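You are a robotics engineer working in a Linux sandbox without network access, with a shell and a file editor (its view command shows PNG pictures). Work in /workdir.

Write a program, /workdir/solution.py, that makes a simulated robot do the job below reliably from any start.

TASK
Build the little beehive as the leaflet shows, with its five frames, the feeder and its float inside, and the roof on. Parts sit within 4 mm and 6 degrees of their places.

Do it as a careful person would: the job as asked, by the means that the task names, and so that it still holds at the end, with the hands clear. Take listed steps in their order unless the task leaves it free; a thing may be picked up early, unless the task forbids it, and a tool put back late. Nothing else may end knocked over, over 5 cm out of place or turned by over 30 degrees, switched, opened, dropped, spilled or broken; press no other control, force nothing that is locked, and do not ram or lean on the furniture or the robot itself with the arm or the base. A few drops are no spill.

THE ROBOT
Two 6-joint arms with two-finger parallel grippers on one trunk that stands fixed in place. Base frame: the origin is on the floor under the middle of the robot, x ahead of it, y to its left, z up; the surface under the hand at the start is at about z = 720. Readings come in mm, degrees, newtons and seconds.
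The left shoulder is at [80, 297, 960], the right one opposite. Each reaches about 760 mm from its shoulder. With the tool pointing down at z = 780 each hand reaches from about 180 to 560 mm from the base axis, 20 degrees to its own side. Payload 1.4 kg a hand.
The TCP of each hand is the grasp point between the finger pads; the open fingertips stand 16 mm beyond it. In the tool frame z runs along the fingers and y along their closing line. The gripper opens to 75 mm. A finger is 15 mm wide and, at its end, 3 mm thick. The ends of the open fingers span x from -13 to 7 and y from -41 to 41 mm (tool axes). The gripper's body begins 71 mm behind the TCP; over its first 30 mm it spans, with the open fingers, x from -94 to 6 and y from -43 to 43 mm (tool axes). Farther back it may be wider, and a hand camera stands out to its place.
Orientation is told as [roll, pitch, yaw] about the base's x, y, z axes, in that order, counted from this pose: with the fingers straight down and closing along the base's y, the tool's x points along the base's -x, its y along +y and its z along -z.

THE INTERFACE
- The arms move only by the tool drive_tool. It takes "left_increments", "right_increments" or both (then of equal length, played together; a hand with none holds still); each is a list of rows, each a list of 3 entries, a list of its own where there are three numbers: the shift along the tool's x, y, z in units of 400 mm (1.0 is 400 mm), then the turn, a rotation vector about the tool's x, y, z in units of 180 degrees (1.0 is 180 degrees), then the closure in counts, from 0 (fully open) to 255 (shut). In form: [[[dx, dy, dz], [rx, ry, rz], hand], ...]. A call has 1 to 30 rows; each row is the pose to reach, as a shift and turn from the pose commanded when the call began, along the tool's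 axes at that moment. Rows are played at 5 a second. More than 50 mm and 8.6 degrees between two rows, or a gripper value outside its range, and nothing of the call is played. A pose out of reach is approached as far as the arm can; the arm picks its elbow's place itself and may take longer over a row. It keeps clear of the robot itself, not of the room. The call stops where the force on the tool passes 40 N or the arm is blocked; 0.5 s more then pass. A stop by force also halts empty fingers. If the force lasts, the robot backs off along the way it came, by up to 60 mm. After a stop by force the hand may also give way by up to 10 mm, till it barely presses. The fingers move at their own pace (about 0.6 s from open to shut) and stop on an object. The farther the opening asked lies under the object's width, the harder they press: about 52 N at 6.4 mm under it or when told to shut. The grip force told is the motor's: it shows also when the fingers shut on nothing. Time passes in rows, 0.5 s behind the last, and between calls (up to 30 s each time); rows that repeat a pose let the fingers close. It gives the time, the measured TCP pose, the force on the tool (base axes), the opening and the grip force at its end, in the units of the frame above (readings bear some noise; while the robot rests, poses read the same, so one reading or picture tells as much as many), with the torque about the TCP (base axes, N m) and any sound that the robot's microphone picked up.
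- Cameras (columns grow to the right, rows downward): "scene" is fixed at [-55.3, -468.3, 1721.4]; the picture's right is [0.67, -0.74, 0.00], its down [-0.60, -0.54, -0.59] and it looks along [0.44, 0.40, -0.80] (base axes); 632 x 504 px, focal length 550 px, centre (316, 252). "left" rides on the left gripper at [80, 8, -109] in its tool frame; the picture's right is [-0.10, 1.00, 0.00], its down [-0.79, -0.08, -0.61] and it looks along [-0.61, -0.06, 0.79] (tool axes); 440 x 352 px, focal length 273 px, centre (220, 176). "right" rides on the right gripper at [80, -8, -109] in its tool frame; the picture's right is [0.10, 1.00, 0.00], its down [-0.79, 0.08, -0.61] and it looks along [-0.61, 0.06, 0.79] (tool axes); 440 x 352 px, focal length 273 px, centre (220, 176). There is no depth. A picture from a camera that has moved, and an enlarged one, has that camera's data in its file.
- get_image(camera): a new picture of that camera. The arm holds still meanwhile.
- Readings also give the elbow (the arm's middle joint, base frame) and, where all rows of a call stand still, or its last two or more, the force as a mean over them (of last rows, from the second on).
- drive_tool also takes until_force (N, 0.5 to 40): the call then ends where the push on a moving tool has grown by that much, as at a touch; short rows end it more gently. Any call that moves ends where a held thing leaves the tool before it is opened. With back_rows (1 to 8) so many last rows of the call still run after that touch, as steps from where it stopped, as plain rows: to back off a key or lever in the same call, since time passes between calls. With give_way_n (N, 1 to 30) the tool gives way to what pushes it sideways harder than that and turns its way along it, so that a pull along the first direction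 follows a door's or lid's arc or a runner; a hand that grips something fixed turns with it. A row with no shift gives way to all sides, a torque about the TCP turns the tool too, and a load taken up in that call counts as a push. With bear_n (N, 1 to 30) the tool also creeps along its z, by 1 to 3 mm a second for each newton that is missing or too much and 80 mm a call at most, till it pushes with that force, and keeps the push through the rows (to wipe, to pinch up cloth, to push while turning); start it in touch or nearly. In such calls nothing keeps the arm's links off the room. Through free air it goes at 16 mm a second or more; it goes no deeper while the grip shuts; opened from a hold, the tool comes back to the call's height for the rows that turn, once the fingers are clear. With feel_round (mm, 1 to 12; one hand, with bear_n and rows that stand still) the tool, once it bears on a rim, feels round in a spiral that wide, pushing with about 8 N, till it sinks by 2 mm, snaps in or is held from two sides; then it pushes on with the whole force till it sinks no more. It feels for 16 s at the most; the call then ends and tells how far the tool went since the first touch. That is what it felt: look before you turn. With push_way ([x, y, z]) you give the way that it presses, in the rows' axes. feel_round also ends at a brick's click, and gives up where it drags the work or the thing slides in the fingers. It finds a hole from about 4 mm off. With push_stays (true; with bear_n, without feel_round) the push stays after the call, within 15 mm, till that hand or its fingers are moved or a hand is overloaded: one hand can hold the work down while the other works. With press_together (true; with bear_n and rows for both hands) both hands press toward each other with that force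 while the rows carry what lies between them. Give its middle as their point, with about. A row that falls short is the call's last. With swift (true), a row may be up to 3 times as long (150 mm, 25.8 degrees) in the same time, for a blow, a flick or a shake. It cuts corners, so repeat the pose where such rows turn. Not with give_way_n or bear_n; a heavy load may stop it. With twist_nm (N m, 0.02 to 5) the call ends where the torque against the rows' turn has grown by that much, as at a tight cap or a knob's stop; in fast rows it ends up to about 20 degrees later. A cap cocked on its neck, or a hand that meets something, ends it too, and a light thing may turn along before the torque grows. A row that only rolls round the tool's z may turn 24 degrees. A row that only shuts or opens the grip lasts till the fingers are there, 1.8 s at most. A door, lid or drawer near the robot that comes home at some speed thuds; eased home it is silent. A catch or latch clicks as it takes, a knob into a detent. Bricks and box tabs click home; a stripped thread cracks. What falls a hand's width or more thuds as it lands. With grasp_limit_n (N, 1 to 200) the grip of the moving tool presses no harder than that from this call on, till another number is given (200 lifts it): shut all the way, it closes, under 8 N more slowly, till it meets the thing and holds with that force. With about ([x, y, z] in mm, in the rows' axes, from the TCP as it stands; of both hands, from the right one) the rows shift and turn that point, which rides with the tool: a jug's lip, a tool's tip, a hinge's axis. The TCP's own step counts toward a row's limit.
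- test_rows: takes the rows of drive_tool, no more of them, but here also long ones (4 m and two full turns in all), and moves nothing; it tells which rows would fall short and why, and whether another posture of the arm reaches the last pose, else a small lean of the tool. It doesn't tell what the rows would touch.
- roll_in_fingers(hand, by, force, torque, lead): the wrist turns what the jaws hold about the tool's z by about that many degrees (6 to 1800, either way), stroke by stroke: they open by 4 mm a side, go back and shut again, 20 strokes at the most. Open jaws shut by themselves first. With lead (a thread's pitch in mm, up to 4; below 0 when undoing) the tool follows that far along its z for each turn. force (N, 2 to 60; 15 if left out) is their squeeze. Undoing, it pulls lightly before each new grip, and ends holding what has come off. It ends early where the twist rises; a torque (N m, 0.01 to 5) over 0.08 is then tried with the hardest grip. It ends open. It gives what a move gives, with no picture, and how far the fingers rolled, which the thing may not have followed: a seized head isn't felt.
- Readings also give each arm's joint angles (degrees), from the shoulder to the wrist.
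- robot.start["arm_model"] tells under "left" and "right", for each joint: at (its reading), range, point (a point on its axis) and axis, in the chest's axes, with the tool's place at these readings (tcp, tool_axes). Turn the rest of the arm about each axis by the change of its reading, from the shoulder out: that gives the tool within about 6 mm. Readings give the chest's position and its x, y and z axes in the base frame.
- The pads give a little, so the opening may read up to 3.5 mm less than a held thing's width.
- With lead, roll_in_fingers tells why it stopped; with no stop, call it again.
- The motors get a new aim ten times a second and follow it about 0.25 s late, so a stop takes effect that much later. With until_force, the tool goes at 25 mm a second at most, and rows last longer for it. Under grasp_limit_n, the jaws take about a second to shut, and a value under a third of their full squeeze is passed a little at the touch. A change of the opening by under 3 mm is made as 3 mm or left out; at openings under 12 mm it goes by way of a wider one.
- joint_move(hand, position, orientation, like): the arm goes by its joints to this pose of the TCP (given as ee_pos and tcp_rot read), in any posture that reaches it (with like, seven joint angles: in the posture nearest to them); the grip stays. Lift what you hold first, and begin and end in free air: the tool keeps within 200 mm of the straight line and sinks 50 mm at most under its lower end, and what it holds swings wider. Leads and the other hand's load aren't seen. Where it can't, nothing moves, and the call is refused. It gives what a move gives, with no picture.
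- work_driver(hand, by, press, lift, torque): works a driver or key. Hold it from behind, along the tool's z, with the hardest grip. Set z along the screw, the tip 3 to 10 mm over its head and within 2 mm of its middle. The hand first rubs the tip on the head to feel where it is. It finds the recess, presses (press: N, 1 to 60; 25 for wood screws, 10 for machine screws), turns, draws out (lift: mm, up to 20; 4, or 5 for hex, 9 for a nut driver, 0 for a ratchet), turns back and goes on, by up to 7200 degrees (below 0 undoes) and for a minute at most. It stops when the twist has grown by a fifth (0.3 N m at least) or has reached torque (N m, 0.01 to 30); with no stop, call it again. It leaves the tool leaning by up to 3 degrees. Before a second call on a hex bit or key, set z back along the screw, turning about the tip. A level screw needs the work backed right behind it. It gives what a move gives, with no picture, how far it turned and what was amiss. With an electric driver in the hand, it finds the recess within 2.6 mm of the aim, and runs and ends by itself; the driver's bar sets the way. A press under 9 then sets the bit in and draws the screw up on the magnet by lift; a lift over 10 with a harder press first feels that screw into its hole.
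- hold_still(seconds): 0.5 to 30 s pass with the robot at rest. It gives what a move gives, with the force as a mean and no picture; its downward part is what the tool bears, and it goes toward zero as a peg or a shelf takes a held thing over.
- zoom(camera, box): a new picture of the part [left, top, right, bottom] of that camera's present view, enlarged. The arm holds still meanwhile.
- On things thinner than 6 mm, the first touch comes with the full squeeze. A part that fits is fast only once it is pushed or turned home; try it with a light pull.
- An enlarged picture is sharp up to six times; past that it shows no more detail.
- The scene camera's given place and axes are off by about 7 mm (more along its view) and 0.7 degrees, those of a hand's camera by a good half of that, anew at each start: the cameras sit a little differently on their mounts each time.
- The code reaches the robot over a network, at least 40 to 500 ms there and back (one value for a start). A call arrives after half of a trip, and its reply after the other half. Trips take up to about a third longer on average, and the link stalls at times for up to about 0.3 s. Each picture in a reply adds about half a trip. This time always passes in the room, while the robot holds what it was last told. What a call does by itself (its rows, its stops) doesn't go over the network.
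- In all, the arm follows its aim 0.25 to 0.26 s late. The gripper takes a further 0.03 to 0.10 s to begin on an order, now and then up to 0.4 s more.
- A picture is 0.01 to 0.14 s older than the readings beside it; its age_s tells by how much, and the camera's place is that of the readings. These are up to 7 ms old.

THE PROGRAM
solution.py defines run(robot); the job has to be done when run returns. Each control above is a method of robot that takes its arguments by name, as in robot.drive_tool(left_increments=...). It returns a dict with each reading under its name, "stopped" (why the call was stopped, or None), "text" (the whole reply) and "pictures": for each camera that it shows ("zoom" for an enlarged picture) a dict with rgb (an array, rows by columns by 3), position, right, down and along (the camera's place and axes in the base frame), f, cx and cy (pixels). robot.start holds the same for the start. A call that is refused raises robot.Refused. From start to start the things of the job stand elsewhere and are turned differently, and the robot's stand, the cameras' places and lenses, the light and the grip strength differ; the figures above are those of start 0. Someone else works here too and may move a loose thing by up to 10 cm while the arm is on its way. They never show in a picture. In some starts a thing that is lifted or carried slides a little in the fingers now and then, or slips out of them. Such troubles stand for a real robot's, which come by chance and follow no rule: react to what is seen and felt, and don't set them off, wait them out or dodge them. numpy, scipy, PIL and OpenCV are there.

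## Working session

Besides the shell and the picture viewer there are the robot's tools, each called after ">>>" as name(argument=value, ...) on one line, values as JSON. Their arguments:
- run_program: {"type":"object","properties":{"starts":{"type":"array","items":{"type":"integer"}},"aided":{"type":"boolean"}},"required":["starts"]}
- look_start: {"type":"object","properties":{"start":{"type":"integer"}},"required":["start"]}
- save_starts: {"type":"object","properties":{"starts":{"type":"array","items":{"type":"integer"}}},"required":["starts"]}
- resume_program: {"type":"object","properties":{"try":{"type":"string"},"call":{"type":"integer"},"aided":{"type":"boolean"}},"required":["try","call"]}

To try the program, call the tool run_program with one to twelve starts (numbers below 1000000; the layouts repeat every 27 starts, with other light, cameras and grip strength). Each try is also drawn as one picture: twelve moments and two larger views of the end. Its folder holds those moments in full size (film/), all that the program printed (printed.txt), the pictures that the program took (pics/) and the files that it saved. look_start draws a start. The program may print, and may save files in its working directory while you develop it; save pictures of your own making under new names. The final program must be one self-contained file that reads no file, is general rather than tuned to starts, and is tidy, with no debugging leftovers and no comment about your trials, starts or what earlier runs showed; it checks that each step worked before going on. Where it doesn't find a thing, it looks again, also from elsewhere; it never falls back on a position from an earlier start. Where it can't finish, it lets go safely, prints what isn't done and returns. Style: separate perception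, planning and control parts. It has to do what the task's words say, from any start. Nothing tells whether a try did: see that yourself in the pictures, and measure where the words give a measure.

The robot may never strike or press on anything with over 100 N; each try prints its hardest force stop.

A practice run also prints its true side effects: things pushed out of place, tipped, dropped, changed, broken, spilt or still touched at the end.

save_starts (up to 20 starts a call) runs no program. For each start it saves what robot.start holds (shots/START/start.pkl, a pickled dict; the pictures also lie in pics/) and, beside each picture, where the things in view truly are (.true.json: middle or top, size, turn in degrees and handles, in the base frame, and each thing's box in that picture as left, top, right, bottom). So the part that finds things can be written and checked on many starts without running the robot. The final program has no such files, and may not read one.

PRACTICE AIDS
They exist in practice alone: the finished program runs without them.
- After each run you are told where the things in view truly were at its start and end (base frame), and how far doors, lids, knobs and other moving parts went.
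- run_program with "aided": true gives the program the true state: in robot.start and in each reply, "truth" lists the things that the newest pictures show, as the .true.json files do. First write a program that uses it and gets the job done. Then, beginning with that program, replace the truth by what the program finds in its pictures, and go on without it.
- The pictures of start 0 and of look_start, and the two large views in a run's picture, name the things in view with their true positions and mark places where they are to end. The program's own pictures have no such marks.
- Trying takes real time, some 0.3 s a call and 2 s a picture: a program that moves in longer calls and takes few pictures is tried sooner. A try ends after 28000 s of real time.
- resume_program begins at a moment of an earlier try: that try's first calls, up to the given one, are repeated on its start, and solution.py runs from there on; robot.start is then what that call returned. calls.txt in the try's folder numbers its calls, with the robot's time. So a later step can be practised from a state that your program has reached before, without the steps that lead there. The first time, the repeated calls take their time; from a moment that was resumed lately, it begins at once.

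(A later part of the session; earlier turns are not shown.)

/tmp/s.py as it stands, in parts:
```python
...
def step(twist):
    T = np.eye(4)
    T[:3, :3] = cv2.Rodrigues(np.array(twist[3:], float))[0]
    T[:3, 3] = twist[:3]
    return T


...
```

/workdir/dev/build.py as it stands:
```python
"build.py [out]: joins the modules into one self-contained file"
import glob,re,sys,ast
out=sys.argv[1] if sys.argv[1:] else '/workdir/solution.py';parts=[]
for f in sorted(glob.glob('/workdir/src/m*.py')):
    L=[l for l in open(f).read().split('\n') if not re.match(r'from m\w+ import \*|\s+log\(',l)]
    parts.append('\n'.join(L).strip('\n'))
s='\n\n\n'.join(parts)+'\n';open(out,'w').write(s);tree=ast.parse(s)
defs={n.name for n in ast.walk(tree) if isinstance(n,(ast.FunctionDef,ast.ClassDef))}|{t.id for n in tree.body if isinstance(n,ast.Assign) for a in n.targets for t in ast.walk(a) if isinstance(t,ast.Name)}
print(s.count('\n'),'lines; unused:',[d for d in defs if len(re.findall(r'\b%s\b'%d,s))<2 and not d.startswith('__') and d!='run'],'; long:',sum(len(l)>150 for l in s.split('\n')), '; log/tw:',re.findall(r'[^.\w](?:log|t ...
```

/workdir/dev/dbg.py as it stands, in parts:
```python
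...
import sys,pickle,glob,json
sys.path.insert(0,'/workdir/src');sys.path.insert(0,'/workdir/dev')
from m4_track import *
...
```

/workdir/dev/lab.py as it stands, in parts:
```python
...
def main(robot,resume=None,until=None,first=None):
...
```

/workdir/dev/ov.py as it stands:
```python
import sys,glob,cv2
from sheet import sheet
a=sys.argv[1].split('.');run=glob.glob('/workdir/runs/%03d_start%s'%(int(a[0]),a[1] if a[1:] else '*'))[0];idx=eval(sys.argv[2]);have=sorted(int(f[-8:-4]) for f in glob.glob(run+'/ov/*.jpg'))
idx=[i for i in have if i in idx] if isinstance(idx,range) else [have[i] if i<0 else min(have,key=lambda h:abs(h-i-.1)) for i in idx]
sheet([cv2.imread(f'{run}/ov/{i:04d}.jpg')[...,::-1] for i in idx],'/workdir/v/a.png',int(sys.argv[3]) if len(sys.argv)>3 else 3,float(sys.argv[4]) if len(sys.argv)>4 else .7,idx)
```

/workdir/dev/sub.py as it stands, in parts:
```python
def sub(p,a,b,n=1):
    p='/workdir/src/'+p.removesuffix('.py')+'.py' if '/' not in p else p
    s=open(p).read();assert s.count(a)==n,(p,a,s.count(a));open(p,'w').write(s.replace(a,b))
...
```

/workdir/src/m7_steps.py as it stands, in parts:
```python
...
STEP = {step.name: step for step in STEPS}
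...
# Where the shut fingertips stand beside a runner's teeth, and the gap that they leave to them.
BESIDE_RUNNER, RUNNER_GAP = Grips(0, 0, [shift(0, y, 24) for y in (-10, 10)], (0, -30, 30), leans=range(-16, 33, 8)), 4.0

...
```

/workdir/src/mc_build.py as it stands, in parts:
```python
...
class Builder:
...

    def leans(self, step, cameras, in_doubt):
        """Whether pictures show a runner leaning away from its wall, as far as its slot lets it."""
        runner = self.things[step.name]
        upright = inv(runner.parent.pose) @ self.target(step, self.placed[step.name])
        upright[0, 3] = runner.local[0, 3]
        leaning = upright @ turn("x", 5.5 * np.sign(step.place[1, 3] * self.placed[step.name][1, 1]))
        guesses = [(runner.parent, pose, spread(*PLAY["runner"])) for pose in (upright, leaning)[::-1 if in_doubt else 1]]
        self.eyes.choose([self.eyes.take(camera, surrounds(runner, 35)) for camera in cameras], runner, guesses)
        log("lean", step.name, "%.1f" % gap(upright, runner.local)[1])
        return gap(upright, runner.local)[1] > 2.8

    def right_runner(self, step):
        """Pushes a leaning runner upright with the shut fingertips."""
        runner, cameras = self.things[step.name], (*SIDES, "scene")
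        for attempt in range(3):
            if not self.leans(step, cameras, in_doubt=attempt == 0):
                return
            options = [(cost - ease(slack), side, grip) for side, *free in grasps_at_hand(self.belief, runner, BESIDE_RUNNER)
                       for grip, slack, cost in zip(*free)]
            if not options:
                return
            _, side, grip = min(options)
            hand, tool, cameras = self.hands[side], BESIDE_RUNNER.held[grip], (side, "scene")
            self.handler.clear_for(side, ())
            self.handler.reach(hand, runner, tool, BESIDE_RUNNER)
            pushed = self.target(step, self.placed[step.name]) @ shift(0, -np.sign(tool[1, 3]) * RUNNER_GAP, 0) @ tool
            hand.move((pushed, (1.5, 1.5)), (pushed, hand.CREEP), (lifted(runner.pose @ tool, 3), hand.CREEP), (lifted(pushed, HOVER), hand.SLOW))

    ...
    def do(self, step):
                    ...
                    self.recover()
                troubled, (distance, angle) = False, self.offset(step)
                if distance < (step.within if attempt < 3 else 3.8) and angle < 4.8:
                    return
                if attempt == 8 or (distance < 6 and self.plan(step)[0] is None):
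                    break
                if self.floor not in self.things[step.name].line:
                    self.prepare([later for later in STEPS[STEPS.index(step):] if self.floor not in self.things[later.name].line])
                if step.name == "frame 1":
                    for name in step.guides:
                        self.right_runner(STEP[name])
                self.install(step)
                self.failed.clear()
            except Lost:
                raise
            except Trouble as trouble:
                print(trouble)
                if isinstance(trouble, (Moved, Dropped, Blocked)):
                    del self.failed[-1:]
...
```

```bash
cd /workdir; sed -n 1,290p src/m4_track.py
```

```text
from m3_belief import *

# ======================================================================================
# Perception 2: tracking. The shapes' edges are laid over a picture, matched to edges of the
# right colours, and the belief is corrected by what is left between them.
# ======================================================================================


def colour_features(rgb):
    r, g, b = np.moveaxis(np.log(rgb.astype(np.float32) + 12), -1, 0)
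    return np.stack([r - g, b - g, (r + g + b) / 3], -1)


def sample(image, uv):
    flat = (uv.reshape(len(uv), -1, 2) - 0.5).astype(np.float32)
    values = cv2.remap(image, flat[..., 0], flat[..., 1], cv2.INTER_LINEAR, borderMode=cv2.BORDER_REPLICATE)
    return values.reshape(uv.shape[:-1] + image.shape[2:])


def cast(shapes, origin, rays):
    """For each ray: how far it gets, which shape it hits (-1: none), the material, and 1 if a side face."""
    depth = np.where(rays[:, 2] < -1e-3, (TABLE - 2 - origin[2]) / np.minimum(rays[:, 2], -1e-3), 1e5)
    owner, material, side = np.full(len(rays), -1), np.zeros(len(rays), int), np.zeros(len(rays), int)
    for k, (shape, T) in enumerate(shapes):
        shape, T = shape.boxed(T)
        start, inverse = (origin - T[:3, 3]) @ T[:3, :3], 1 / (T[:3, :3].T @ rays.T + 1e-12)
        a, b = (shape.bounds - start)[..., None] * inverse
        leave = np.maximum(a, b).min(0)
        near = np.nonzero((np.minimum(a, b).max(0) < np.minimum(leave, depth)) & (leave > 0))[0]
        if not len(near):
            continue
        a, b = ((corner - start).T[..., None] * inverse[:, None, near] for corner in (shape.low, shape.high))
        enter = np.minimum(a, b)
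        reach = enter.max(0)
        reach[(reach > np.maximum(a, b).min(0)) | (reach < 0)] = 1e9
        box, column = reach.argmin(0), np.arange(len(near))
        closer = reach[box, column] < depth[near]
        hit, box, column = near[closer], box[closer], column[closer]
        depth[hit], owner[hit], material[hit] = reach[box, column], k, shape.material[box]
        side[hit] = np.abs(T[2, enter[:, box, column].argmax(0)]) < 0.6
    return depth, owner, material, side


class Picture:
    """A picture with its camera and the robot's shapes as they stood; it may be shrunk for coarse work."""

    def __init__(self, camera, rgb, focal, centre, table_colour, robot):
        self.camera, self.rgb, self.focal, self.centre = camera, rgb, focal, np.array(centre, float)
        self.size = np.array(rgb.shape[1::-1])
        self.table_colour, self.robot = table_colour, robot
        self.smooth = cv2.GaussianBlur(rgb.astype(np.float32), (0, 0), 0.7)

    def shrunk(self, factor):
        width, height = self.size // factor
        small = cv2.resize(self.rgb[:height * factor, :width * factor], (width, height), interpolation=cv2.INTER_AREA)
        return self if factor == 1 else Picture(self.camera, small, self.focal / factor, self.centre / factor, self.table_colour, self.robot)

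    def colours(self, uv):
        return colour_features(sample(self.smooth, uv)) - self.table_colour

    def project(self, points):
        local = moved(inv(self.camera.pose), points)
        depth = np.maximum(local[..., 2], 1e-3)
        return self.centre + self.focal * local[..., :2] / depth[..., None], depth

    def inside(self, uv, margin=0):
        return ((uv > margin) & (uv < self.size - margin)).all(-1)

    def rays(self, uv):
        """Rays through pixels, scaled so that the way along them is the depth."""
        return np.c_[(uv - self.centre) / self.focal, np.ones(len(uv))] @ self.camera.pose[:3, :3].T

    def cast(self, shapes, uv):
        return cast(shapes, self.camera.pose[:3, 3], self.rays(uv))

    def pixels(self, spacing, low=(0, 0), high=None):
        high = self.size if high is None else high
        return np.stack(np.meshgrid(*(np.arange(a + spacing / 2, b, spacing) for a, b in zip(low, high))), -1)


def colour_misfit(colours, material, side):
    """Squared distance in hue from a material, in units of its spread, which is wider in the shade.

    Gloss changes how rich a colour shows, so some of that is forgiven.
    """
    expected = COLOUR[material, side]
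    hue = expected[..., :2]
    richness = np.clip((colours[..., :2] * hue).sum(-1) / ((hue ** 2).sum(-1) + 1e-6), 0.8, 1.35)
    shade = 1 + 1.6 * np.maximum(np.minimum(expected[..., 2], -0.5) - 0.15 - colours[..., 2], 0)
    return ((colours[..., :2] - richness[..., None] * hue) ** 2).sum(-1) / (COLOUR_SPREAD[material] * shade) ** 2


def likeness(colours, material):
    """From 0 to 1: how well each colour suits a material, in the light or in the shade."""
    misfit = np.minimum(colour_misfit(colours, material, 0), colour_misfit(colours, material, 1))
    top, side = COLOUR[material, :, 2]
    misfit += (np.maximum(np.maximum(colours[..., 2] - top - 0.2, side - 0.45 - colours[..., 2]), 0) / 0.15) ** 2
    return 1 / (1 + 0.04 * np.exp(np.minimum(misfit, 40) / 2))


class Edges:
    """The edge samples that should show in a picture, and the edges found across each of them."""

    SPACING, ASIDE, REACH = 5.0, 1.8, 13

    def __init__(self, picture, things, shapes):
        self.picture = picture
        columns = [self._samples(k, thing) for k, thing in enumerate(things)]
        self.thing, self.edge, self.points, self.uv, self.depth, self.normal = (np.concatenate(c) for c in zip(*columns))
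        self.keep(picture.cast(shapes, self.uv)[0] > self.depth - 1.2)
        sides = [picture.cast(shapes, self.uv + sign * self.ASIDE * self.normal) for sign in (-1, 1)]
        owner, self.material, self.side = (np.stack([s[k] for s in sides], 1) for k in (1, 2, 3))
        contrast = np.diff(COLOUR[self.material, self.side], axis=1)[:, 0]
        self.keep((owner == self.thing[:, None]).any(1) & (self.material != MATERIAL["robot"]).all(1)
                  & ((np.abs(contrast).max(1) > 0.12) | (owner < 0).any(1)))
        if len(self.uv):
            self._find_candidates()

    def keep(self, mask):
        for name, value in vars(self).items():
            if isinstance(value, np.ndarray):
                setattr(self, name, value[mask])

    def _samples(self, k, thing):
        shape, T = thing.shape, thing.pose
        points = moved(T, shape.points)
        uv, depth = self.picture.project(points)
        along = self.picture.project(points + SAMPLE_STEP * shape.along @ T[:3, :3].T)[0] - uv
        length = np.linalg.norm(along, axis=1) + 1e-9
        shown = (depth > 30) & self.picture.inside(uv, 5) & (points[:, 2] > TABLE + 2)
        chosen = shown & (np.diff(np.cumsum(np.minimum(length, self.SPACING) * shown) // self.SPACING, prepend=0) > 0)
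        normal = (along / length[:, None])[:, ::-1] * [1, -1]
        return np.full(chosen.sum(), k), (shape.edge + 1000 * k)[chosen], points[chosen], uv[chosen], depth[chosen], normal[chosen]

    def _find_candidates(self):
        """Across each sample: where the picture has edges, and how well the colours on both sides fit."""
        across = np.arange(-self.REACH - 2, self.REACH + 2.1, 0.5)
        along = self.normal[:, ::-1] * [-1, 1]
        uv = self.uv[:, None] + across[:, None] * self.normal[:, None]
        profile = sum(sample(self.picture.smooth, uv + d * along[:, None]) for d in (-1.5, 0, 1.5)) / 3
        slope = np.linalg.norm(profile[:, 2:] - profile[:, :-2], axis=2)
        before, middle, after = slope[:, 2:-4], slope[:, 3:-3], slope[:, 4:-2]
        strength = middle / (profile[:, 4:-4].mean(2) + 25)
        peak = (middle > before) & (middle >= after) & (strength > 0.025)
        self.offsets = across[4:-4] + 0.25 * (before - after) / np.minimum(before - 2 * middle + after, -1e-6) * peak
        colours = colour_features(profile) - self.picture.table_colour
        both = colours[:, :-8], colours[:, 8:]
        fit = peak * np.minimum(strength / 0.07, 1)
        for k, colour in enumerate(both):
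            material, side = self.material[:, k, None], self.side[:, k, None]
            fit = fit * np.maximum(np.exp(-colour_misfit(colour, material, side) / 5), np.where(material == 0, 0.3, 0.01))
        expected = np.diff(COLOUR[self.material, self.side][..., 2], axis=1)
        self.fit = fit * np.maximum(np.exp(-((both[1] - both[0])[..., 2] - expected) ** 2 / 0.5), 0.15)

    def gradient(self):
        """How each sample moves across its edge (pixels) with a twist of its thing in the base frame."""
        C, picture = self.picture.camera.pose, self.picture
        local = np.c_[self.normal * picture.focal, -((self.uv - picture.centre) * self.normal).sum(1)]
        way = local / self.depth[:, None] @ C[:3, :3].T
        return np.c_[way, np.cross(self.points, way)]

    def match(self, expected, window):
        """The likeliest offset of each sample's edge near the expected one, and the trust in it."""
        weights = self.fit * np.exp(-0.5 * ((self.offsets - expected[:, None]) / window[:, None]) ** 2)
        total = weights.sum(1)
        return (weights * self.offsets).sum(1) / (total + 1e-9), total / (total + 0.06)


class View:
    """One picture's part in a round of fitting: its edge samples as linear functions of the belief."""

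    SHAPE_ERROR = 0.2

    def __init__(self, belief, picture, things, widest):
        self.edges = edges = Edges(picture, things, [(thing.shape, thing.pose) for thing in things] + picture.robot)
        shown, column = np.unique(edges.thing, return_inverse=True)
        self.D = np.concatenate([belief.relative(things[k], picture.camera) for k in shown] + [np.zeros((0, len(belief.cov)))])
        self.A = np.zeros((len(edges.uv), len(self.D)))
        np.put_along_axis(self.A, 6 * column[:, None] + np.arange(6), edges.gradient(), 1)
        vague = np.sqrt(np.maximum(((self.A @ (self.D @ belief.cov @ self.D.T)) * self.A).sum(1), 0))
        blur = self.SHAPE_ERROR * picture.focal / edges.depth
        self.least = np.hypot(0.72, blur)
        self.window = np.maximum(np.clip(1.5 * vague + 1, 1, min(widest, 7)), self.least)
        self.shared = (0.25 ** 2 + blur ** 2) / 2

    def pull(self, twists, trust):
        """The information and the pull of the edges that match once the things have moved by these twists."""
        offsets, matched = self.edges.match(self.A @ twists, self.window)
        variance = self.window ** 2 / 2 + np.bincount(self.edges.edge, matched)[self.edges.edge] * self.shared
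        weighted = self.A.T * (trust[self.edges.thing] * matched / variance)
        self.window = np.maximum(self.window * 0.76, self.least)
        return weighted @ self.A, weighted @ offsets

    def tally(self, twists, count):
        """For each thing: how many samples found their edge, and how many there are."""
        matched = self.edges.match(self.A @ twists, np.maximum(self.window, 1.15 * self.least))[1]
        return np.bincount(self.edges.thing, matched, count), np.bincount(self.edges.thing, minlength=count)


class Fit:
    """Corrects the belief by pictures: from shrunk ones and wide windows, where it is vague, down to the full ones."""

    def __init__(self, belief, pictures, ignored=()):
        self.belief, self.pictures, self.things = belief, pictures, belief.known()
        self.trust = np.array([thing not in ignored for thing in self.things])
        self.change, self.gain = np.zeros(len(belief.cov)), None
        self.found, self.count = np.zeros((2, len(pictures), len(self.things)))
        reach = np.array([self._vagueness(picture) for picture in pictures])
        for _ in range(6 if self.things else 0):
            factor = np.clip(np.ceil(reach / 6), 1, 4).astype(int)
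            last = reach.max() < 1.6 and self.gain is not None
            self._round([picture.shrunk(f) for picture, f in zip(pictures, factor)], reach / factor)
            reach = np.minimum(reach / 2.2, np.where(factor == 1, 1.5, 6.0 * (factor - 1)))
            if last or self.gain is None:
                break
        if self.gain is not None:
            D, K = self.gain
            B = belief.cov @ D.T
            belief.cov -= B @ ((K + K.T) / 2) @ B.T
        for k, j in zip(*np.nonzero(self.count)):
            if self.things[j].name in SMALL:
                self.found[k, j] *= self._filled(pictures[k], j)

    def _filled(self, picture, j):
        """From 0 to 1: whether a small thing's colour fills its outline and ends there, since its few edges could be anything's."""
        thing = self.things[j]
        outline = picture.project(thing.corners)[0]
        margin = 0.25 * np.ptp(outline, axis=0).min() + 3
        low, high = np.clip([outline.min(0) - margin, outline.max(0) + margin], 0, picture.size)
        spacing = max(1.0, np.sqrt(np.prod(high - low)) / 40)
        pixels = picture.pixels(spacing, low, high)
        if pixels.size < 50:
            return 1.0
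        owner = picture.cast([(other.shape, other.pose) for other in self.things] + picture.robot, pixels.reshape(-1, 2))[1].reshape(pixels.shape[:2])
        away = spacing * cv2.distanceTransform((owner != j).astype(np.uint8), cv2.DIST_L2, 3)
        alike = likeness(picture.colours(pixels), thing.shape.material[0])
        inside, around = alike[owner == j], alike[(owner < 0) & (away > 2) & (away < margin) & (thing.parent is None)]
        return np.clip((inside.sum() + 1) / (len(inside) + 1) - 2 * around.sum() / (len(around) + 1), 0, 0.4) / 0.4

    def _vagueness(self, picture):
        """How far (pixels) the vaguest thing in view may show from where it is believed to be."""
        worst = 0.0
        for thing in self.things:
            middle = thing.middle
            uv, depth = picture.project(middle)
            if picture.inside(uv, -60) and depth > 30:
                A = picture.camera.pose[:3, :2].T @ adjoint(shift(*-middle))[:3] @ self.belief.relative(thing, picture.camera)
                worst = max(worst, np.sqrt(np.diag(A @ self.belief.cov @ A.T).max()) * picture.focal / depth)
        return 1.5 * worst + 1

    def _round(self, pictures, widest):
        views = {k: View(self.belief, picture, self.things, widest[k]) for k, picture in enumerate(pictures)}
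        views = {k: view for k, view in views.items() if len(view.A) >= 6}
        if not views:
            return
        D = np.concatenate([view.D for view in views.values()])
        S, cuts = D @ self.belief.cov @ D.T, np.cumsum([len(view.D) for view in views.values()])[:-1]
        done, twists = D @ self.change, np.zeros(len(D))
        for _ in range(9):
            blocks, pulls = zip(*(view.pull(part, self.trust) for view, part in zip(views.values(), np.split(twists, cuts))))
            H = linalg.block_diag(*blocks)
            system = np.eye(len(D)) + H @ S
            pull = np.linalg.solve(system, np.concatenate(pulls) + H @ done)
            twists = S @ pull - done
        for (k, view), part in zip(views.items(), np.split(twists, cuts)):
            self.found[k], self.count[k] = view.tally(part, len(self.things))
        change = self.belief.cov @ (D.T @ pull)
        self.belief.correct(change - self.change)
        self.change, self.gain = change, (D, np.linalg.solve(system, H))

    def seen(self, things, pictures=slice(None)):
        """The share of these things' edge samples that found an edge, and how many there were."""
        chosen = [thing in things for thing in self.things]
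        count = self.count[pictures, chosen].sum()
        return self.found[pictures, chosen].sum() / max(count, 1), count

    def evidence(self, things):
        """Edges found count for these things' poses, edges missed against them."""
        share, count = self.seen(things)
        return (share - 0.55) * count

    def shows(self, things):
        share, count = self.seen(things)
        return count >= 10 and share >= 0.5

    def denies(self, things):
        """Whether the things are missing in the pictures as a whole, and no single picture shows them clearly."""
        share, count = self.seen(things)
        singles = [self.seen(things, k) for k in range(len(self.pictures))]
        return count >= 10 and share < 0.5 and not any(count >= 80 and share > 0.65 for share, count in singles)
```

```bash
cd /workdir; cat > /tmp/e1.py <<'EOF'
import sys;sys.path.insert(0,'/workdir/dev')
from sub import *
f='mc_build.py'
sub(f,'''    def leans(self, step, cameras, in_doubt):
        """Whether pictures show a runner leaning away from its wall, as far as its slot lets it."""''','''    def lean(self, step, cameras, in_doubt):
        """How far (degrees) pictures show a runner leaning away from its wall; mostly not at all, or as far as its slot lets it."""''')
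sub(f,'''        return gap(upright, runner.local)[1] > 2.8
''','''        return gap(upright, runner.local)[1]
''')
sub(f,'''    def right_runner(self, step):
        """Pushes a leaning runner upright with the shut fingertips."""''','''    def right_runner(self, step, laden):
        """Pushes a leaning runner upright with the shut fingertips; under frames it may lean a little."""''')
sub(f,'''            if not self.leans(step, cameras, in_doubt=attempt == 0):''','''            if self.lean(step, cameras, in_doubt=attempt == 0 and not laden) < (4.2 if laden else 2.8):''')
sub(f,'''                if step.name == "frame 1":
                    for name in step.guides:
                        self.right_runner(STEP[name])''','''                if KIND[step.name] == "frame":
                    for name in step.guides:
                        self.right_runner(STEP[name], laden="frame 1" in self.placed)''')
sub('m7_steps.py','''for y in (-10, 10)], (0, -30, 30), leans=range(-16, 33, 8)), 4.0''','''for y in (-10, 10)], (0, -30, 30, -60, 60), leans=range(-16, 33, 8)), 4.0''')
EOF
cat dev/sub.py; python3 /tmp/e1.py; python3 dev/build.py /tmp/b.py; cat > solution.py <<'EOF'
import sys; sys.path.insert(0,'/workdir/dev')
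from lab import *
def run(robot): main(robot,resume=('59.313',416),until='feeder')
EOF
sed -n 100,135p runs/059_start313/log.txt; grep -n "" runs/059_start313/calls.txt | sed -n 412,420p
```

```text
def sub(p,a,b,n=1):
    p='/workdir/src/'+p.removesuffix('.py')+'.py' if '/' not in p else p
    s=open(p).read();assert s.count(a)==n,(p,a,s.count(a));open(p,'w').write(s.replace(a,b))
def cut(p,a,b,new):
    "replace from marker a up to marker b (None: end)"
    p='/workdir/src/'+p.removesuffix('.py')+'.py' if '/' not in p else p
    s=open(p).read();i=s.index(a);j=len(s) if b is None else s.index(b,i);open(p,'w').write(s[:i]+new+s[j:])
3212 lines; unused: [] ; long: 0 ; log/tw: []
343 pushed 2.9 -0.3 2.0 0.1 -3.1 0.1
346 align 2.6 -0.6 -0.4 -0.4 -0.6 -0.3 0.17
349 align 1.2 -1.0 -0.5 -0.4 -0.3 -0.1 0.15
352 align 0.8 0.1 0.6 -0.0 -0.2 -0.1 0.14
355 pushed 0.4 0.2 1.3 -0.0 -0.1 -0.0
359 choose runner 2 0.72/228 0.66/247
359 placed 1.0 0.4 -0.2 0.8 -0.0 0.1
359 TRUE runner 2 0.5 0.8 0.1 0.0 0.0
359 == frame 1 t=1350
362 choose runner 1 0.86/406 0.86/407
362 lean runner 1 1.1
365 choose runner 2 0.65/263 0.71/245
365 lean runner 2 3.2
372 reach runner 2 -0.5 -0.4 -0.6 -0.9 0.1 -0.0
375 choose runner 2 0.69/86 0.51/102
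375 lean runner 2 0.5
375 plan frame 1 left 23
377 watch right 0.46 best 0.45 scene 0.86
384 reach frame 1 0.5 1.5 0.6 -0.3 0.0 -0.1
386 reach frame 1 -0.6 0.6 0.1 -0.1 -0.1 -0.2
389 in hand 12.9 -0.2 0.0 0.2 -0.1 -0.2 -0.0
397 align -0.6 0.7 0.7 0.2 0.3 -0.2 0.14
400 pushed 0.6 0.7 68.5 0.1 -0.3 0.1
403 align 1.0 -0.5 0.3 0.1 -0.4 0.2 0.14
406 align 0.9 -0.2 -0.2 0.1 -0.1 0.2 0.13
409 pushed -0.4 -0.7 3.2 -0.0 0.2 0.0
412 down 1.8 0.2 1.0 0.1 -0.2 -0.0
416 choose frame 1 0.78/356 0.79/361
416 placed 1.7 0.6 0.3 0.5 -0.0 0.3
416 TRUE frame 1 0.2 1.2 0.3 0.0 0.0
416 == frame 2 t=1536
416 plan frame 2 right 7
418 watch left 0.67 best 0.55 scene 0.80
424 reach frame 2 -0.8 0.1 -2.1 0.1 -0.2 0.1
426 reach frame 2 0.0 0.5 -0.1 -0.3 0.1 0.0
429 in hand 12.9 0.4 0.1 0.3 -0.2 -0.1 0.0
412:412 705.6 s zoom
413:413 709.5 s drive_tool
414:414 709.8 s get_image
415:415 710.2 s zoom
416:416 710.6 s zoom
417:417 714.5 s drive_tool
418:418 717.7 s drive_tool
419:419 719.3 s drive_tool
420:420 723.8 s drive_tool
```

>>> resume_program(try="059_start313", call=416, aided=true)

```text
start 313: the program ran to its end; ended at 976 s after 207 calls; force stops 0; side effects: none; picture: runs/060_start313/film.png
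truly, at the start (base frame, mm): hive floor middle [389.0, 43.0, 785.0], turned -95.0 degrees; hive end wall middle [425.0, 430.0, 785.0], turned -90.0 degrees; hive end wall middle [425.0, 393.0, 785.0], turned -90.0 degrees; hive front wall middle [425.0, 349.0, 785.0], turned 0.0 degrees; hive back wall middle [425.0, 296.0, 785.0], turned 0.0 degrees; notched runner middle [425.0, 253.0, 743.0], turned 0.0 degrees; notched runner middle [425.0, 220.0, 743.0], turned 0.0 degrees; comb frame middle [455.0, -122.0, 774.0], turned -90.0 degrees; comb frame middle [455.0, -162.0, 774.0], turned -90.0 degrees; comb frame middle [455.0, -202.0, 774.0], turned -90.0 degrees; comb frame middle [455.0, -242.0, 774.0], turned -90.0 degrees; comb frame middle [455.0, -282.0, 774.0], turned -90.0 degrees; syrup feeder middle [455.0, -322.0, 774.0], turned -90.0 degrees; entrance block middle [250.0, 226.0, 735.0], turned -117.0 degrees; crown board middle [437.0, 612.0, 734.0], turned 0.0 degrees; hive roof middle [399.0, -544.0, 754.0], turned 169.0 degrees
truly, at the end (base frame, mm): hive floor middle [347.0, 58.0, 785.0], turned -105.0 degrees; hive end wall middle [393.0, 155.0, 792.0], turned -105.0 degrees; hive end wall middle [340.0, -49.0, 792.0], turned -105.0 degrees; hive front wall middle [298.0, 70.0, 792.0], turned 75.0 degrees; hive back wall middle [433.0, 36.0, 792.0], turned -105.0 degrees; notched runner middle [304.0, 69.0, 828.0], turned -105.0 degrees; notched runner middle [427.0, 37.0, 828.0], turned -105.0 degrees; comb frame middle [386.0, 126.0, 794.0], turned -105.0 degrees; comb frame middle [376.0, 96.0, 794.0], turned -104.0 degrees; comb frame middle [369.0, 67.0, 794.0], turned -104.0 degrees; comb frame middle [362.0, 39.0, 794.0],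 turned -105.0 degrees; comb frame middle [353.0, 10.0, 794.0], turned -104.0 degrees; syrup feeder middle [455.0, -322.0, 774.0], turned -90.0 degrees; entrance block middle [281.0, 76.0, 750.0], turned -105.0 degrees; crown board middle [437.0, 612.0, 734.0], turned 0.0 degrees; hive roof middle [399.0, -544.0, 754.0], turned 169.0 degrees
done
```

```bash
cd /workdir; grep -n "lean\|==\|reach runner\|PRINT\|!!\|NOTE\|TRUE" runs/060_start313/log.txt; cd dev; python3 tl.py 60.313 runner 416 700 | head -60
```

```text
1:416 == frame 2 t=0
3:419 lean runner 1 0.5
5:422 lean runner 2 3.2
22:471 TRUE frame 2 0.5 0.0 0.3 1.0 0.0
23:471 == frame 3 t=137
25:474 lean runner 1 0.7
27:477 lean runner 2 2.4
40:513 TRUE frame 3 0.4 0.8 0.3 1.0 0.0
41:513 == frame 4 t=250
43:516 lean runner 1 0.5
45:519 lean runner 2 2.4
61:563 TRUE frame 4 -0.5 0.3 0.3 0.0 0.0
62:563 == frame 5 t=384
64:566 lean runner 1 0.6
66:569 lean runner 2 2.1
84:619 TRUE frame 5 -0.2 -0.9 0.3 1.0 0.0
85:619 == feeder t=533
60.313 419:(1 -62 108 y0 t6) 419:(-1 65 108 y0 t1) 563:(0 -63 108 y0 t4) 615:(0 -63 108 y0 t6) 619:(1 -63 108 y0 t2)
```

```bash
cd /workdir; grep -n "choose runner" runs/060_start313/log.txt; grep -n "def choose" -A32 src/m5_search.py; grep -n "PLAY" -A8 src/m2_shapes.py | head -40; cd dev; python3 ov.py 60.313 "[420,421,422,475,476,477]" 3 0.8
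```

```text
2:419 choose runner 1 0.86/433 0.76/426
4:422 choose runner 2 0.82/99 0.84/97
24:474 choose runner 1 0.85/304 0.86/295
26:477 choose runner 2 0.88/118 0.88/115
42:516 choose runner 1 0.85/274 0.84/272
44:519 choose runner 2 0.84/113 0.85/119
63:566 choose runner 1 0.82/303 0.82/302
65:569 choose runner 2 0.86/108 0.83/114
210:    def choose(self, pictures, thing, guesses, least=0.42):
211-        """Sets a thing at the guess (parent, local pose, deviations) that the pictures bear out best, the first if in doubt.
212-
213-        Tells whether it shows there, by this share of its edges at least, and whether it is clearly at none of the later guesses.
214-        """
215-        before, results = self.belief.snapshot(), []
216-        for k, guess in enumerate(guesses):
217-            self.belief.restore(before)
218-            self.belief.put(thing, *guess)
219-            fit = self._fit(pictures)
220-            share, count = fit.seen([thing])
221-            singles = [fit.seen([thing], single) for single in range(len(pictures))]
222-            share = min([share] + [part + 0.25 for part, samples in singles if samples >= 30])  # no picture may flatly deny it
223-            results.append(((share - 0.4) * count * (0.85 if k else 1) - 2 * (k > 0), share, count, self.belief.snapshot()))
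224-        log("choose", thing.name, *["%.2f/%d" % r[1:3] for r in results])
225-        _, share, count, best = max(results, key=lambda result: result[0])
226-        self.belief.restore(best)
227-        return share > least and count >= 10, all(share < 0.42 and count >= 10 for _, share, count, _ in results[1:])
228-
229-    def measure_platform(self):
230-        """Only the fixed camera sees the edge of the robot's platform clearly enough."""
231-        platform = self.belief.things["platform"]
232-        platform.shape = PLATFORM_EDGE
233-        self.look("scene")
234-        platform.shape = PLATFORM
235-
236-    def look(self, name, shaky=()):
237-        return self.explain([self.take(name)], shaky)
238-
239-    def _try_pose(self, picture, thing, pose):
240-        """Sets a thing on the table, on the line of sight to this pose, and fits the picture."""
241-        self.belief.put(thing, None, pose, spread((40, 40, 0), (0, 0, 0.1 if thing.name in RACKS else 4)) + self.LEVEL)
242-        frame = shift(*thing.shape.middle)
177:PLAY = {
178-    "end wall": ((1.2, 0.3, 0.1), (0.25, 0.1, 0.2)), "back wall": ((1.2, 0.3, 0.1), (0.25, 0.1, 0.2)),
179-    "front wall": ((1.2, 0.3, 0.1), (0.25, 0.1, 0.2)), "entrance block": ((0.5, 0.9, 0.1), (0.5, 0.1, 0.8)),
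180-    "runner": ((0.4, 0.3, 0.15), (1.0, 0.1, 0.1)), "frame": ((1.4, 0.6, 0.2), (0.4, 0.1, 0.5)),
181-    "feeder": ((1.4, 0.6, 0.2), (0.4, 0.1, 0.5)), "float": ((2.5, 1.2, 1), (0.5, 0.5, 1)),
182-    "crown board": ((1, 1, 0.2), (0.1, 0.1, 0.5)), "cork": ((0.7, 0.7, 0.5), (0.5, 0.5, 0.5)), "roof": ((2, 2, 0.5), (0.2, 0.2, 1)),
183-}
184-
185-# What stands in each rack: name, kind and the place of its slot.
```

View /workdir/v/a.png

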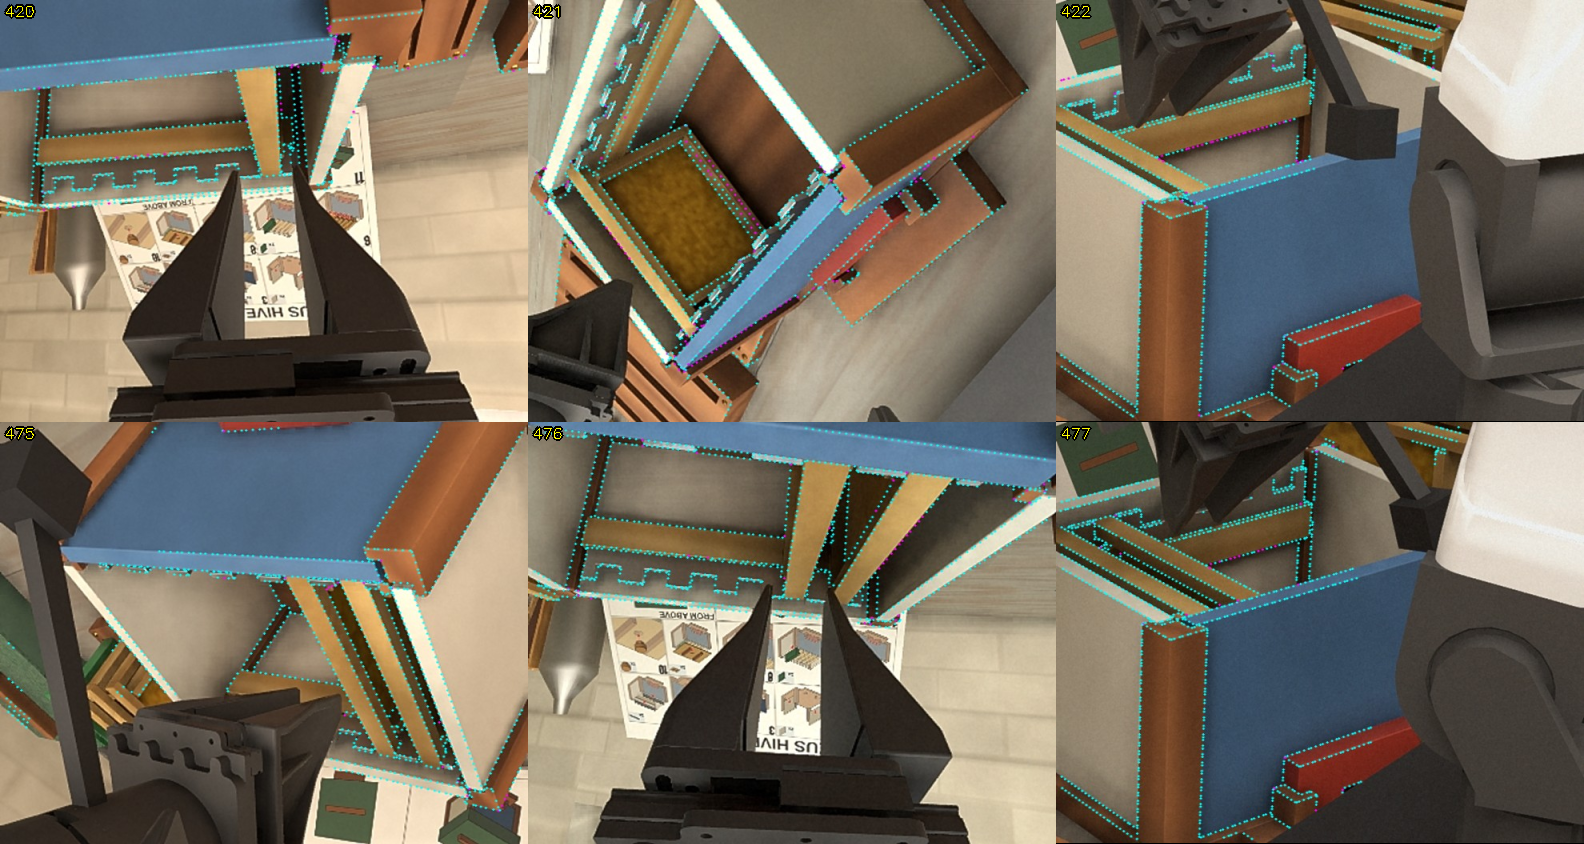

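```bash
cd /workdir; cat > /tmp/e1.py <<'EOF'
import sys;sys.path.insert(0,'/workdir/dev')
from sub import *
f='mc_build.py'
sub(f,'''in_doubt=attempt == 0 and not laden) < (4.2 if laden else 2.8):''','''in_doubt=attempt == 0) < (4.4 if laden else 2.8):''')
EOF
python3 /tmp/e1.py
```

```text
(no output)
```

>>> resume_program(try="059_start313", call=416, aided=true)

```text
start 313: the program ran to its end; ended at 987 s after 214 calls; force stops 0; side effects: none; picture: runs/061_start313/film.png
truly, at the start (base frame, mm): hive floor middle [389.0, 43.0, 785.0], turned -95.0 degrees; hive end wall middle [425.0, 430.0, 785.0], turned -90.0 degrees; hive end wall middle [425.0, 393.0, 785.0], turned -90.0 degrees; hive front wall middle [425.0, 349.0, 785.0], turned 0.0 degrees; hive back wall middle [425.0, 296.0, 785.0], turned 0.0 degrees; notched runner middle [425.0, 253.0, 743.0], turned 0.0 degrees; notched runner middle [425.0, 220.0, 743.0], turned 0.0 degrees; comb frame middle [455.0, -122.0, 774.0], turned -90.0 degrees; comb frame middle [455.0, -162.0, 774.0], turned -90.0 degrees; comb frame middle [455.0, -202.0, 774.0], turned -90.0 degrees; comb frame middle [455.0, -242.0, 774.0], turned -90.0 degrees; comb frame middle [455.0, -282.0, 774.0], turned -90.0 degrees; syrup feeder middle [455.0, -322.0, 774.0], turned -90.0 degrees; entrance block middle [250.0, 226.0, 735.0], turned -117.0 degrees; crown board middle [437.0, 612.0, 734.0], turned 0.0 degrees; hive roof middle [399.0, -544.0, 754.0], turned 169.0 degrees
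truly, at the end (base frame, mm): hive floor middle [347.0, 58.0, 785.0], turned -105.0 degrees; hive end wall middle [393.0, 155.0, 792.0], turned -105.0 degrees; hive end wall middle [340.0, -49.0, 792.0], turned -105.0 degrees; hive front wall middle [298.0, 70.0, 792.0], turned 75.0 degrees; hive back wall middle [433.0, 36.0, 792.0], turned -105.0 degrees; notched runner middle [304.0, 69.0, 828.0], turned -105.0 degrees; notched runner middle [428.0, 38.0, 828.0], turned -105.0 degrees; comb frame middle [386.0, 126.0, 794.0], turned -104.0 degrees; comb frame middle [378.0, 97.0, 794.0], turned -104.0 degrees; comb frame middle [370.0, 68.0, 794.0], turned -104.0 degrees; comb frame middle [363.0, 39.0, 794.0], turned -104.0 degrees; comb frame middle [355.0, 10.0, 794.0], turned -104.0 degrees; syrup feeder middle [455.0, -322.0, 774.0], turned -90.0 degrees; entrance block middle [281.0, 76.0, 750.0], turned -105.0 degrees; crown board middle [437.0, 612.0, 734.0], turned 0.0 degrees; hive roof middle [399.0, -544.0, 754.0], turned 169.0 degrees
done
```

```bash
cd /workdir; grep -n "lean\|==\|runner\|PRINT\|!!\|NOTE\|TRUE" runs/061_start313/log.txt; cd dev; python3 tl.py 61.313 runner 416 700 | head -60; python3 tl.py 61.313 frame 416 700 | head -60
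```

```text
1:416 == frame 2 t=0
2:419 choose runner 1 0.77/428 0.83/433
3:419 lean runner 1 1.9
4:422 choose runner 2 0.83/97 0.82/98
5:422 lean runner 2 4.5
6:429 reach runner 2 -0.9 -1.0 0.0 -0.3 -0.2 -0.1
7:432 choose runner 2 0.66/69 0.44/82
8:432 lean runner 2 1.3
26:485 TRUE frame 2 0.5 0.0 0.3 1.0 0.0
27:485 == frame 3 t=132
28:488 choose runner 1 0.83/309 0.83/296
29:488 lean runner 1 2.3
30:491 choose runner 2 0.37/132 0.74/31
31:491 lean runner 2 0.6
47:537 TRUE frame 3 -0.6 0.5 0.3 1.0 0.0
48:537 == frame 4 t=224
49:540 choose runner 1 0.82/266 0.85/254
50:540 lean runner 1 1.6
51:543 choose runner 2 0.75/79 0.82/35
52:543 lean runner 2 2.6
66:581 TRUE frame 4 0.2 1.5 0.3 1.0 0.0
67:581 == frame 5 t=328
68:584 choose runner 1 0.84/282 0.84/279
69:584 lean runner 1 1.5
70:587 choose runner 2 0.75/118 0.70/42
71:587 lean runner 2 2.6
85:626 TRUE frame 5 -0.7 1.1 0.3 1.0 0.0
86:626 == feeder t=449
61.313 419:(1 -62 108 y0 t6) 419:(-1 65 108 y0 t1) 432:(1 -63 108 y0 t3) 485:(1 -63 108 y0 t0) 530:(1 -63 108 y0 t2) 577:(1 -63 108 y0 t4) 581:(1 -63 108 y0 t1) 622:(1 -63 108 y0 t3) 626:(1 -63 108 y0 t1)
61.313 419:(-75 1 74 y0 t0) 419:(185 142 54 y15 t0) 443:(184 141 91 y15 t1) 448:(-44 -1 181 y1 t1) 451:(-44 0 151 y0 t1) 454:(-45 2 155 y0 t0) 457:(-45 1 150 y0 t1) 460:(-45 1 155 y0 t1) 463:(-46 1 153 y0 t0) 466:(-46 -0 144 y1 t0) 469:(-46 -1 89 y1 t0) 475:(-44 0 86 y1 t0) 478:(-44 0 77 y1 t0) 481:(-45 1 75 y1 t0) 506:(-15 -2 185 y1 t0) 509:(-13 0 151 y1 t1) 512:(-14 -0 143 y1 t1) 515:(-16 1 88 y1 t0) 521:(-14 1 87 y1 t1) 527:(-15 -0 87 y1 t0) 530:(-15 1 78 y1 t0) 533:(-16 1 74 y1 t0) 559:(15 -3 180 y1 t1) 562:(14 0 153 y1 t0) 565:(14 0 143 y1 t0) 568:(14 1 88 y1 t0) 574:(14 1 78 y1 t0) 577:(15 2 74 y1 t0) 601:(46 0 183 y1 t1) 604:(46 0 151 y1 t0) 607:(45 0 138 y1 t0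) 610:(43 1 87 y1 t0) 619:(14 0 74 y1 t0) 619:(44 1 77 y1 t0) 622:(44 2 74 y1 t0)
```

```bash
cd /workdir; cp -r src bak/src_r; python3 dev/build.py; cp solution.py bak/built_062.py; python3 -c "import ast;ast.parse(open('solution.py').read())"; head -30 solution.py
```

```text
3212 lines; unused: [] ; long: 0 ; log/tw: []
"""Builds the little beehive with two arms.

Parts of this file, in order: geometry, the kit's shapes, perception (belief, tracking, search),
planning, control, and the job itself. Units are mm, degrees (radians in twists) and seconds.
"""
import contextlib
import functools
import itertools

import cv2
import numpy as np
from scipy import linalg, sparse
from scipy.sparse import csgraph

# ======================================================================================
# Geometry: poses are 4x4 matrices, twists are (shift, rotation vector)
# ======================================================================================

TABLE = 720.0
SIDES = ("left", "right")
DEG = np.pi / 180
UP = np.array([0.0, 0.0, 1.0])


def other_side(side):
    return SIDES[side == "left"]


def step(twist):
    T = np.eye(4)
```

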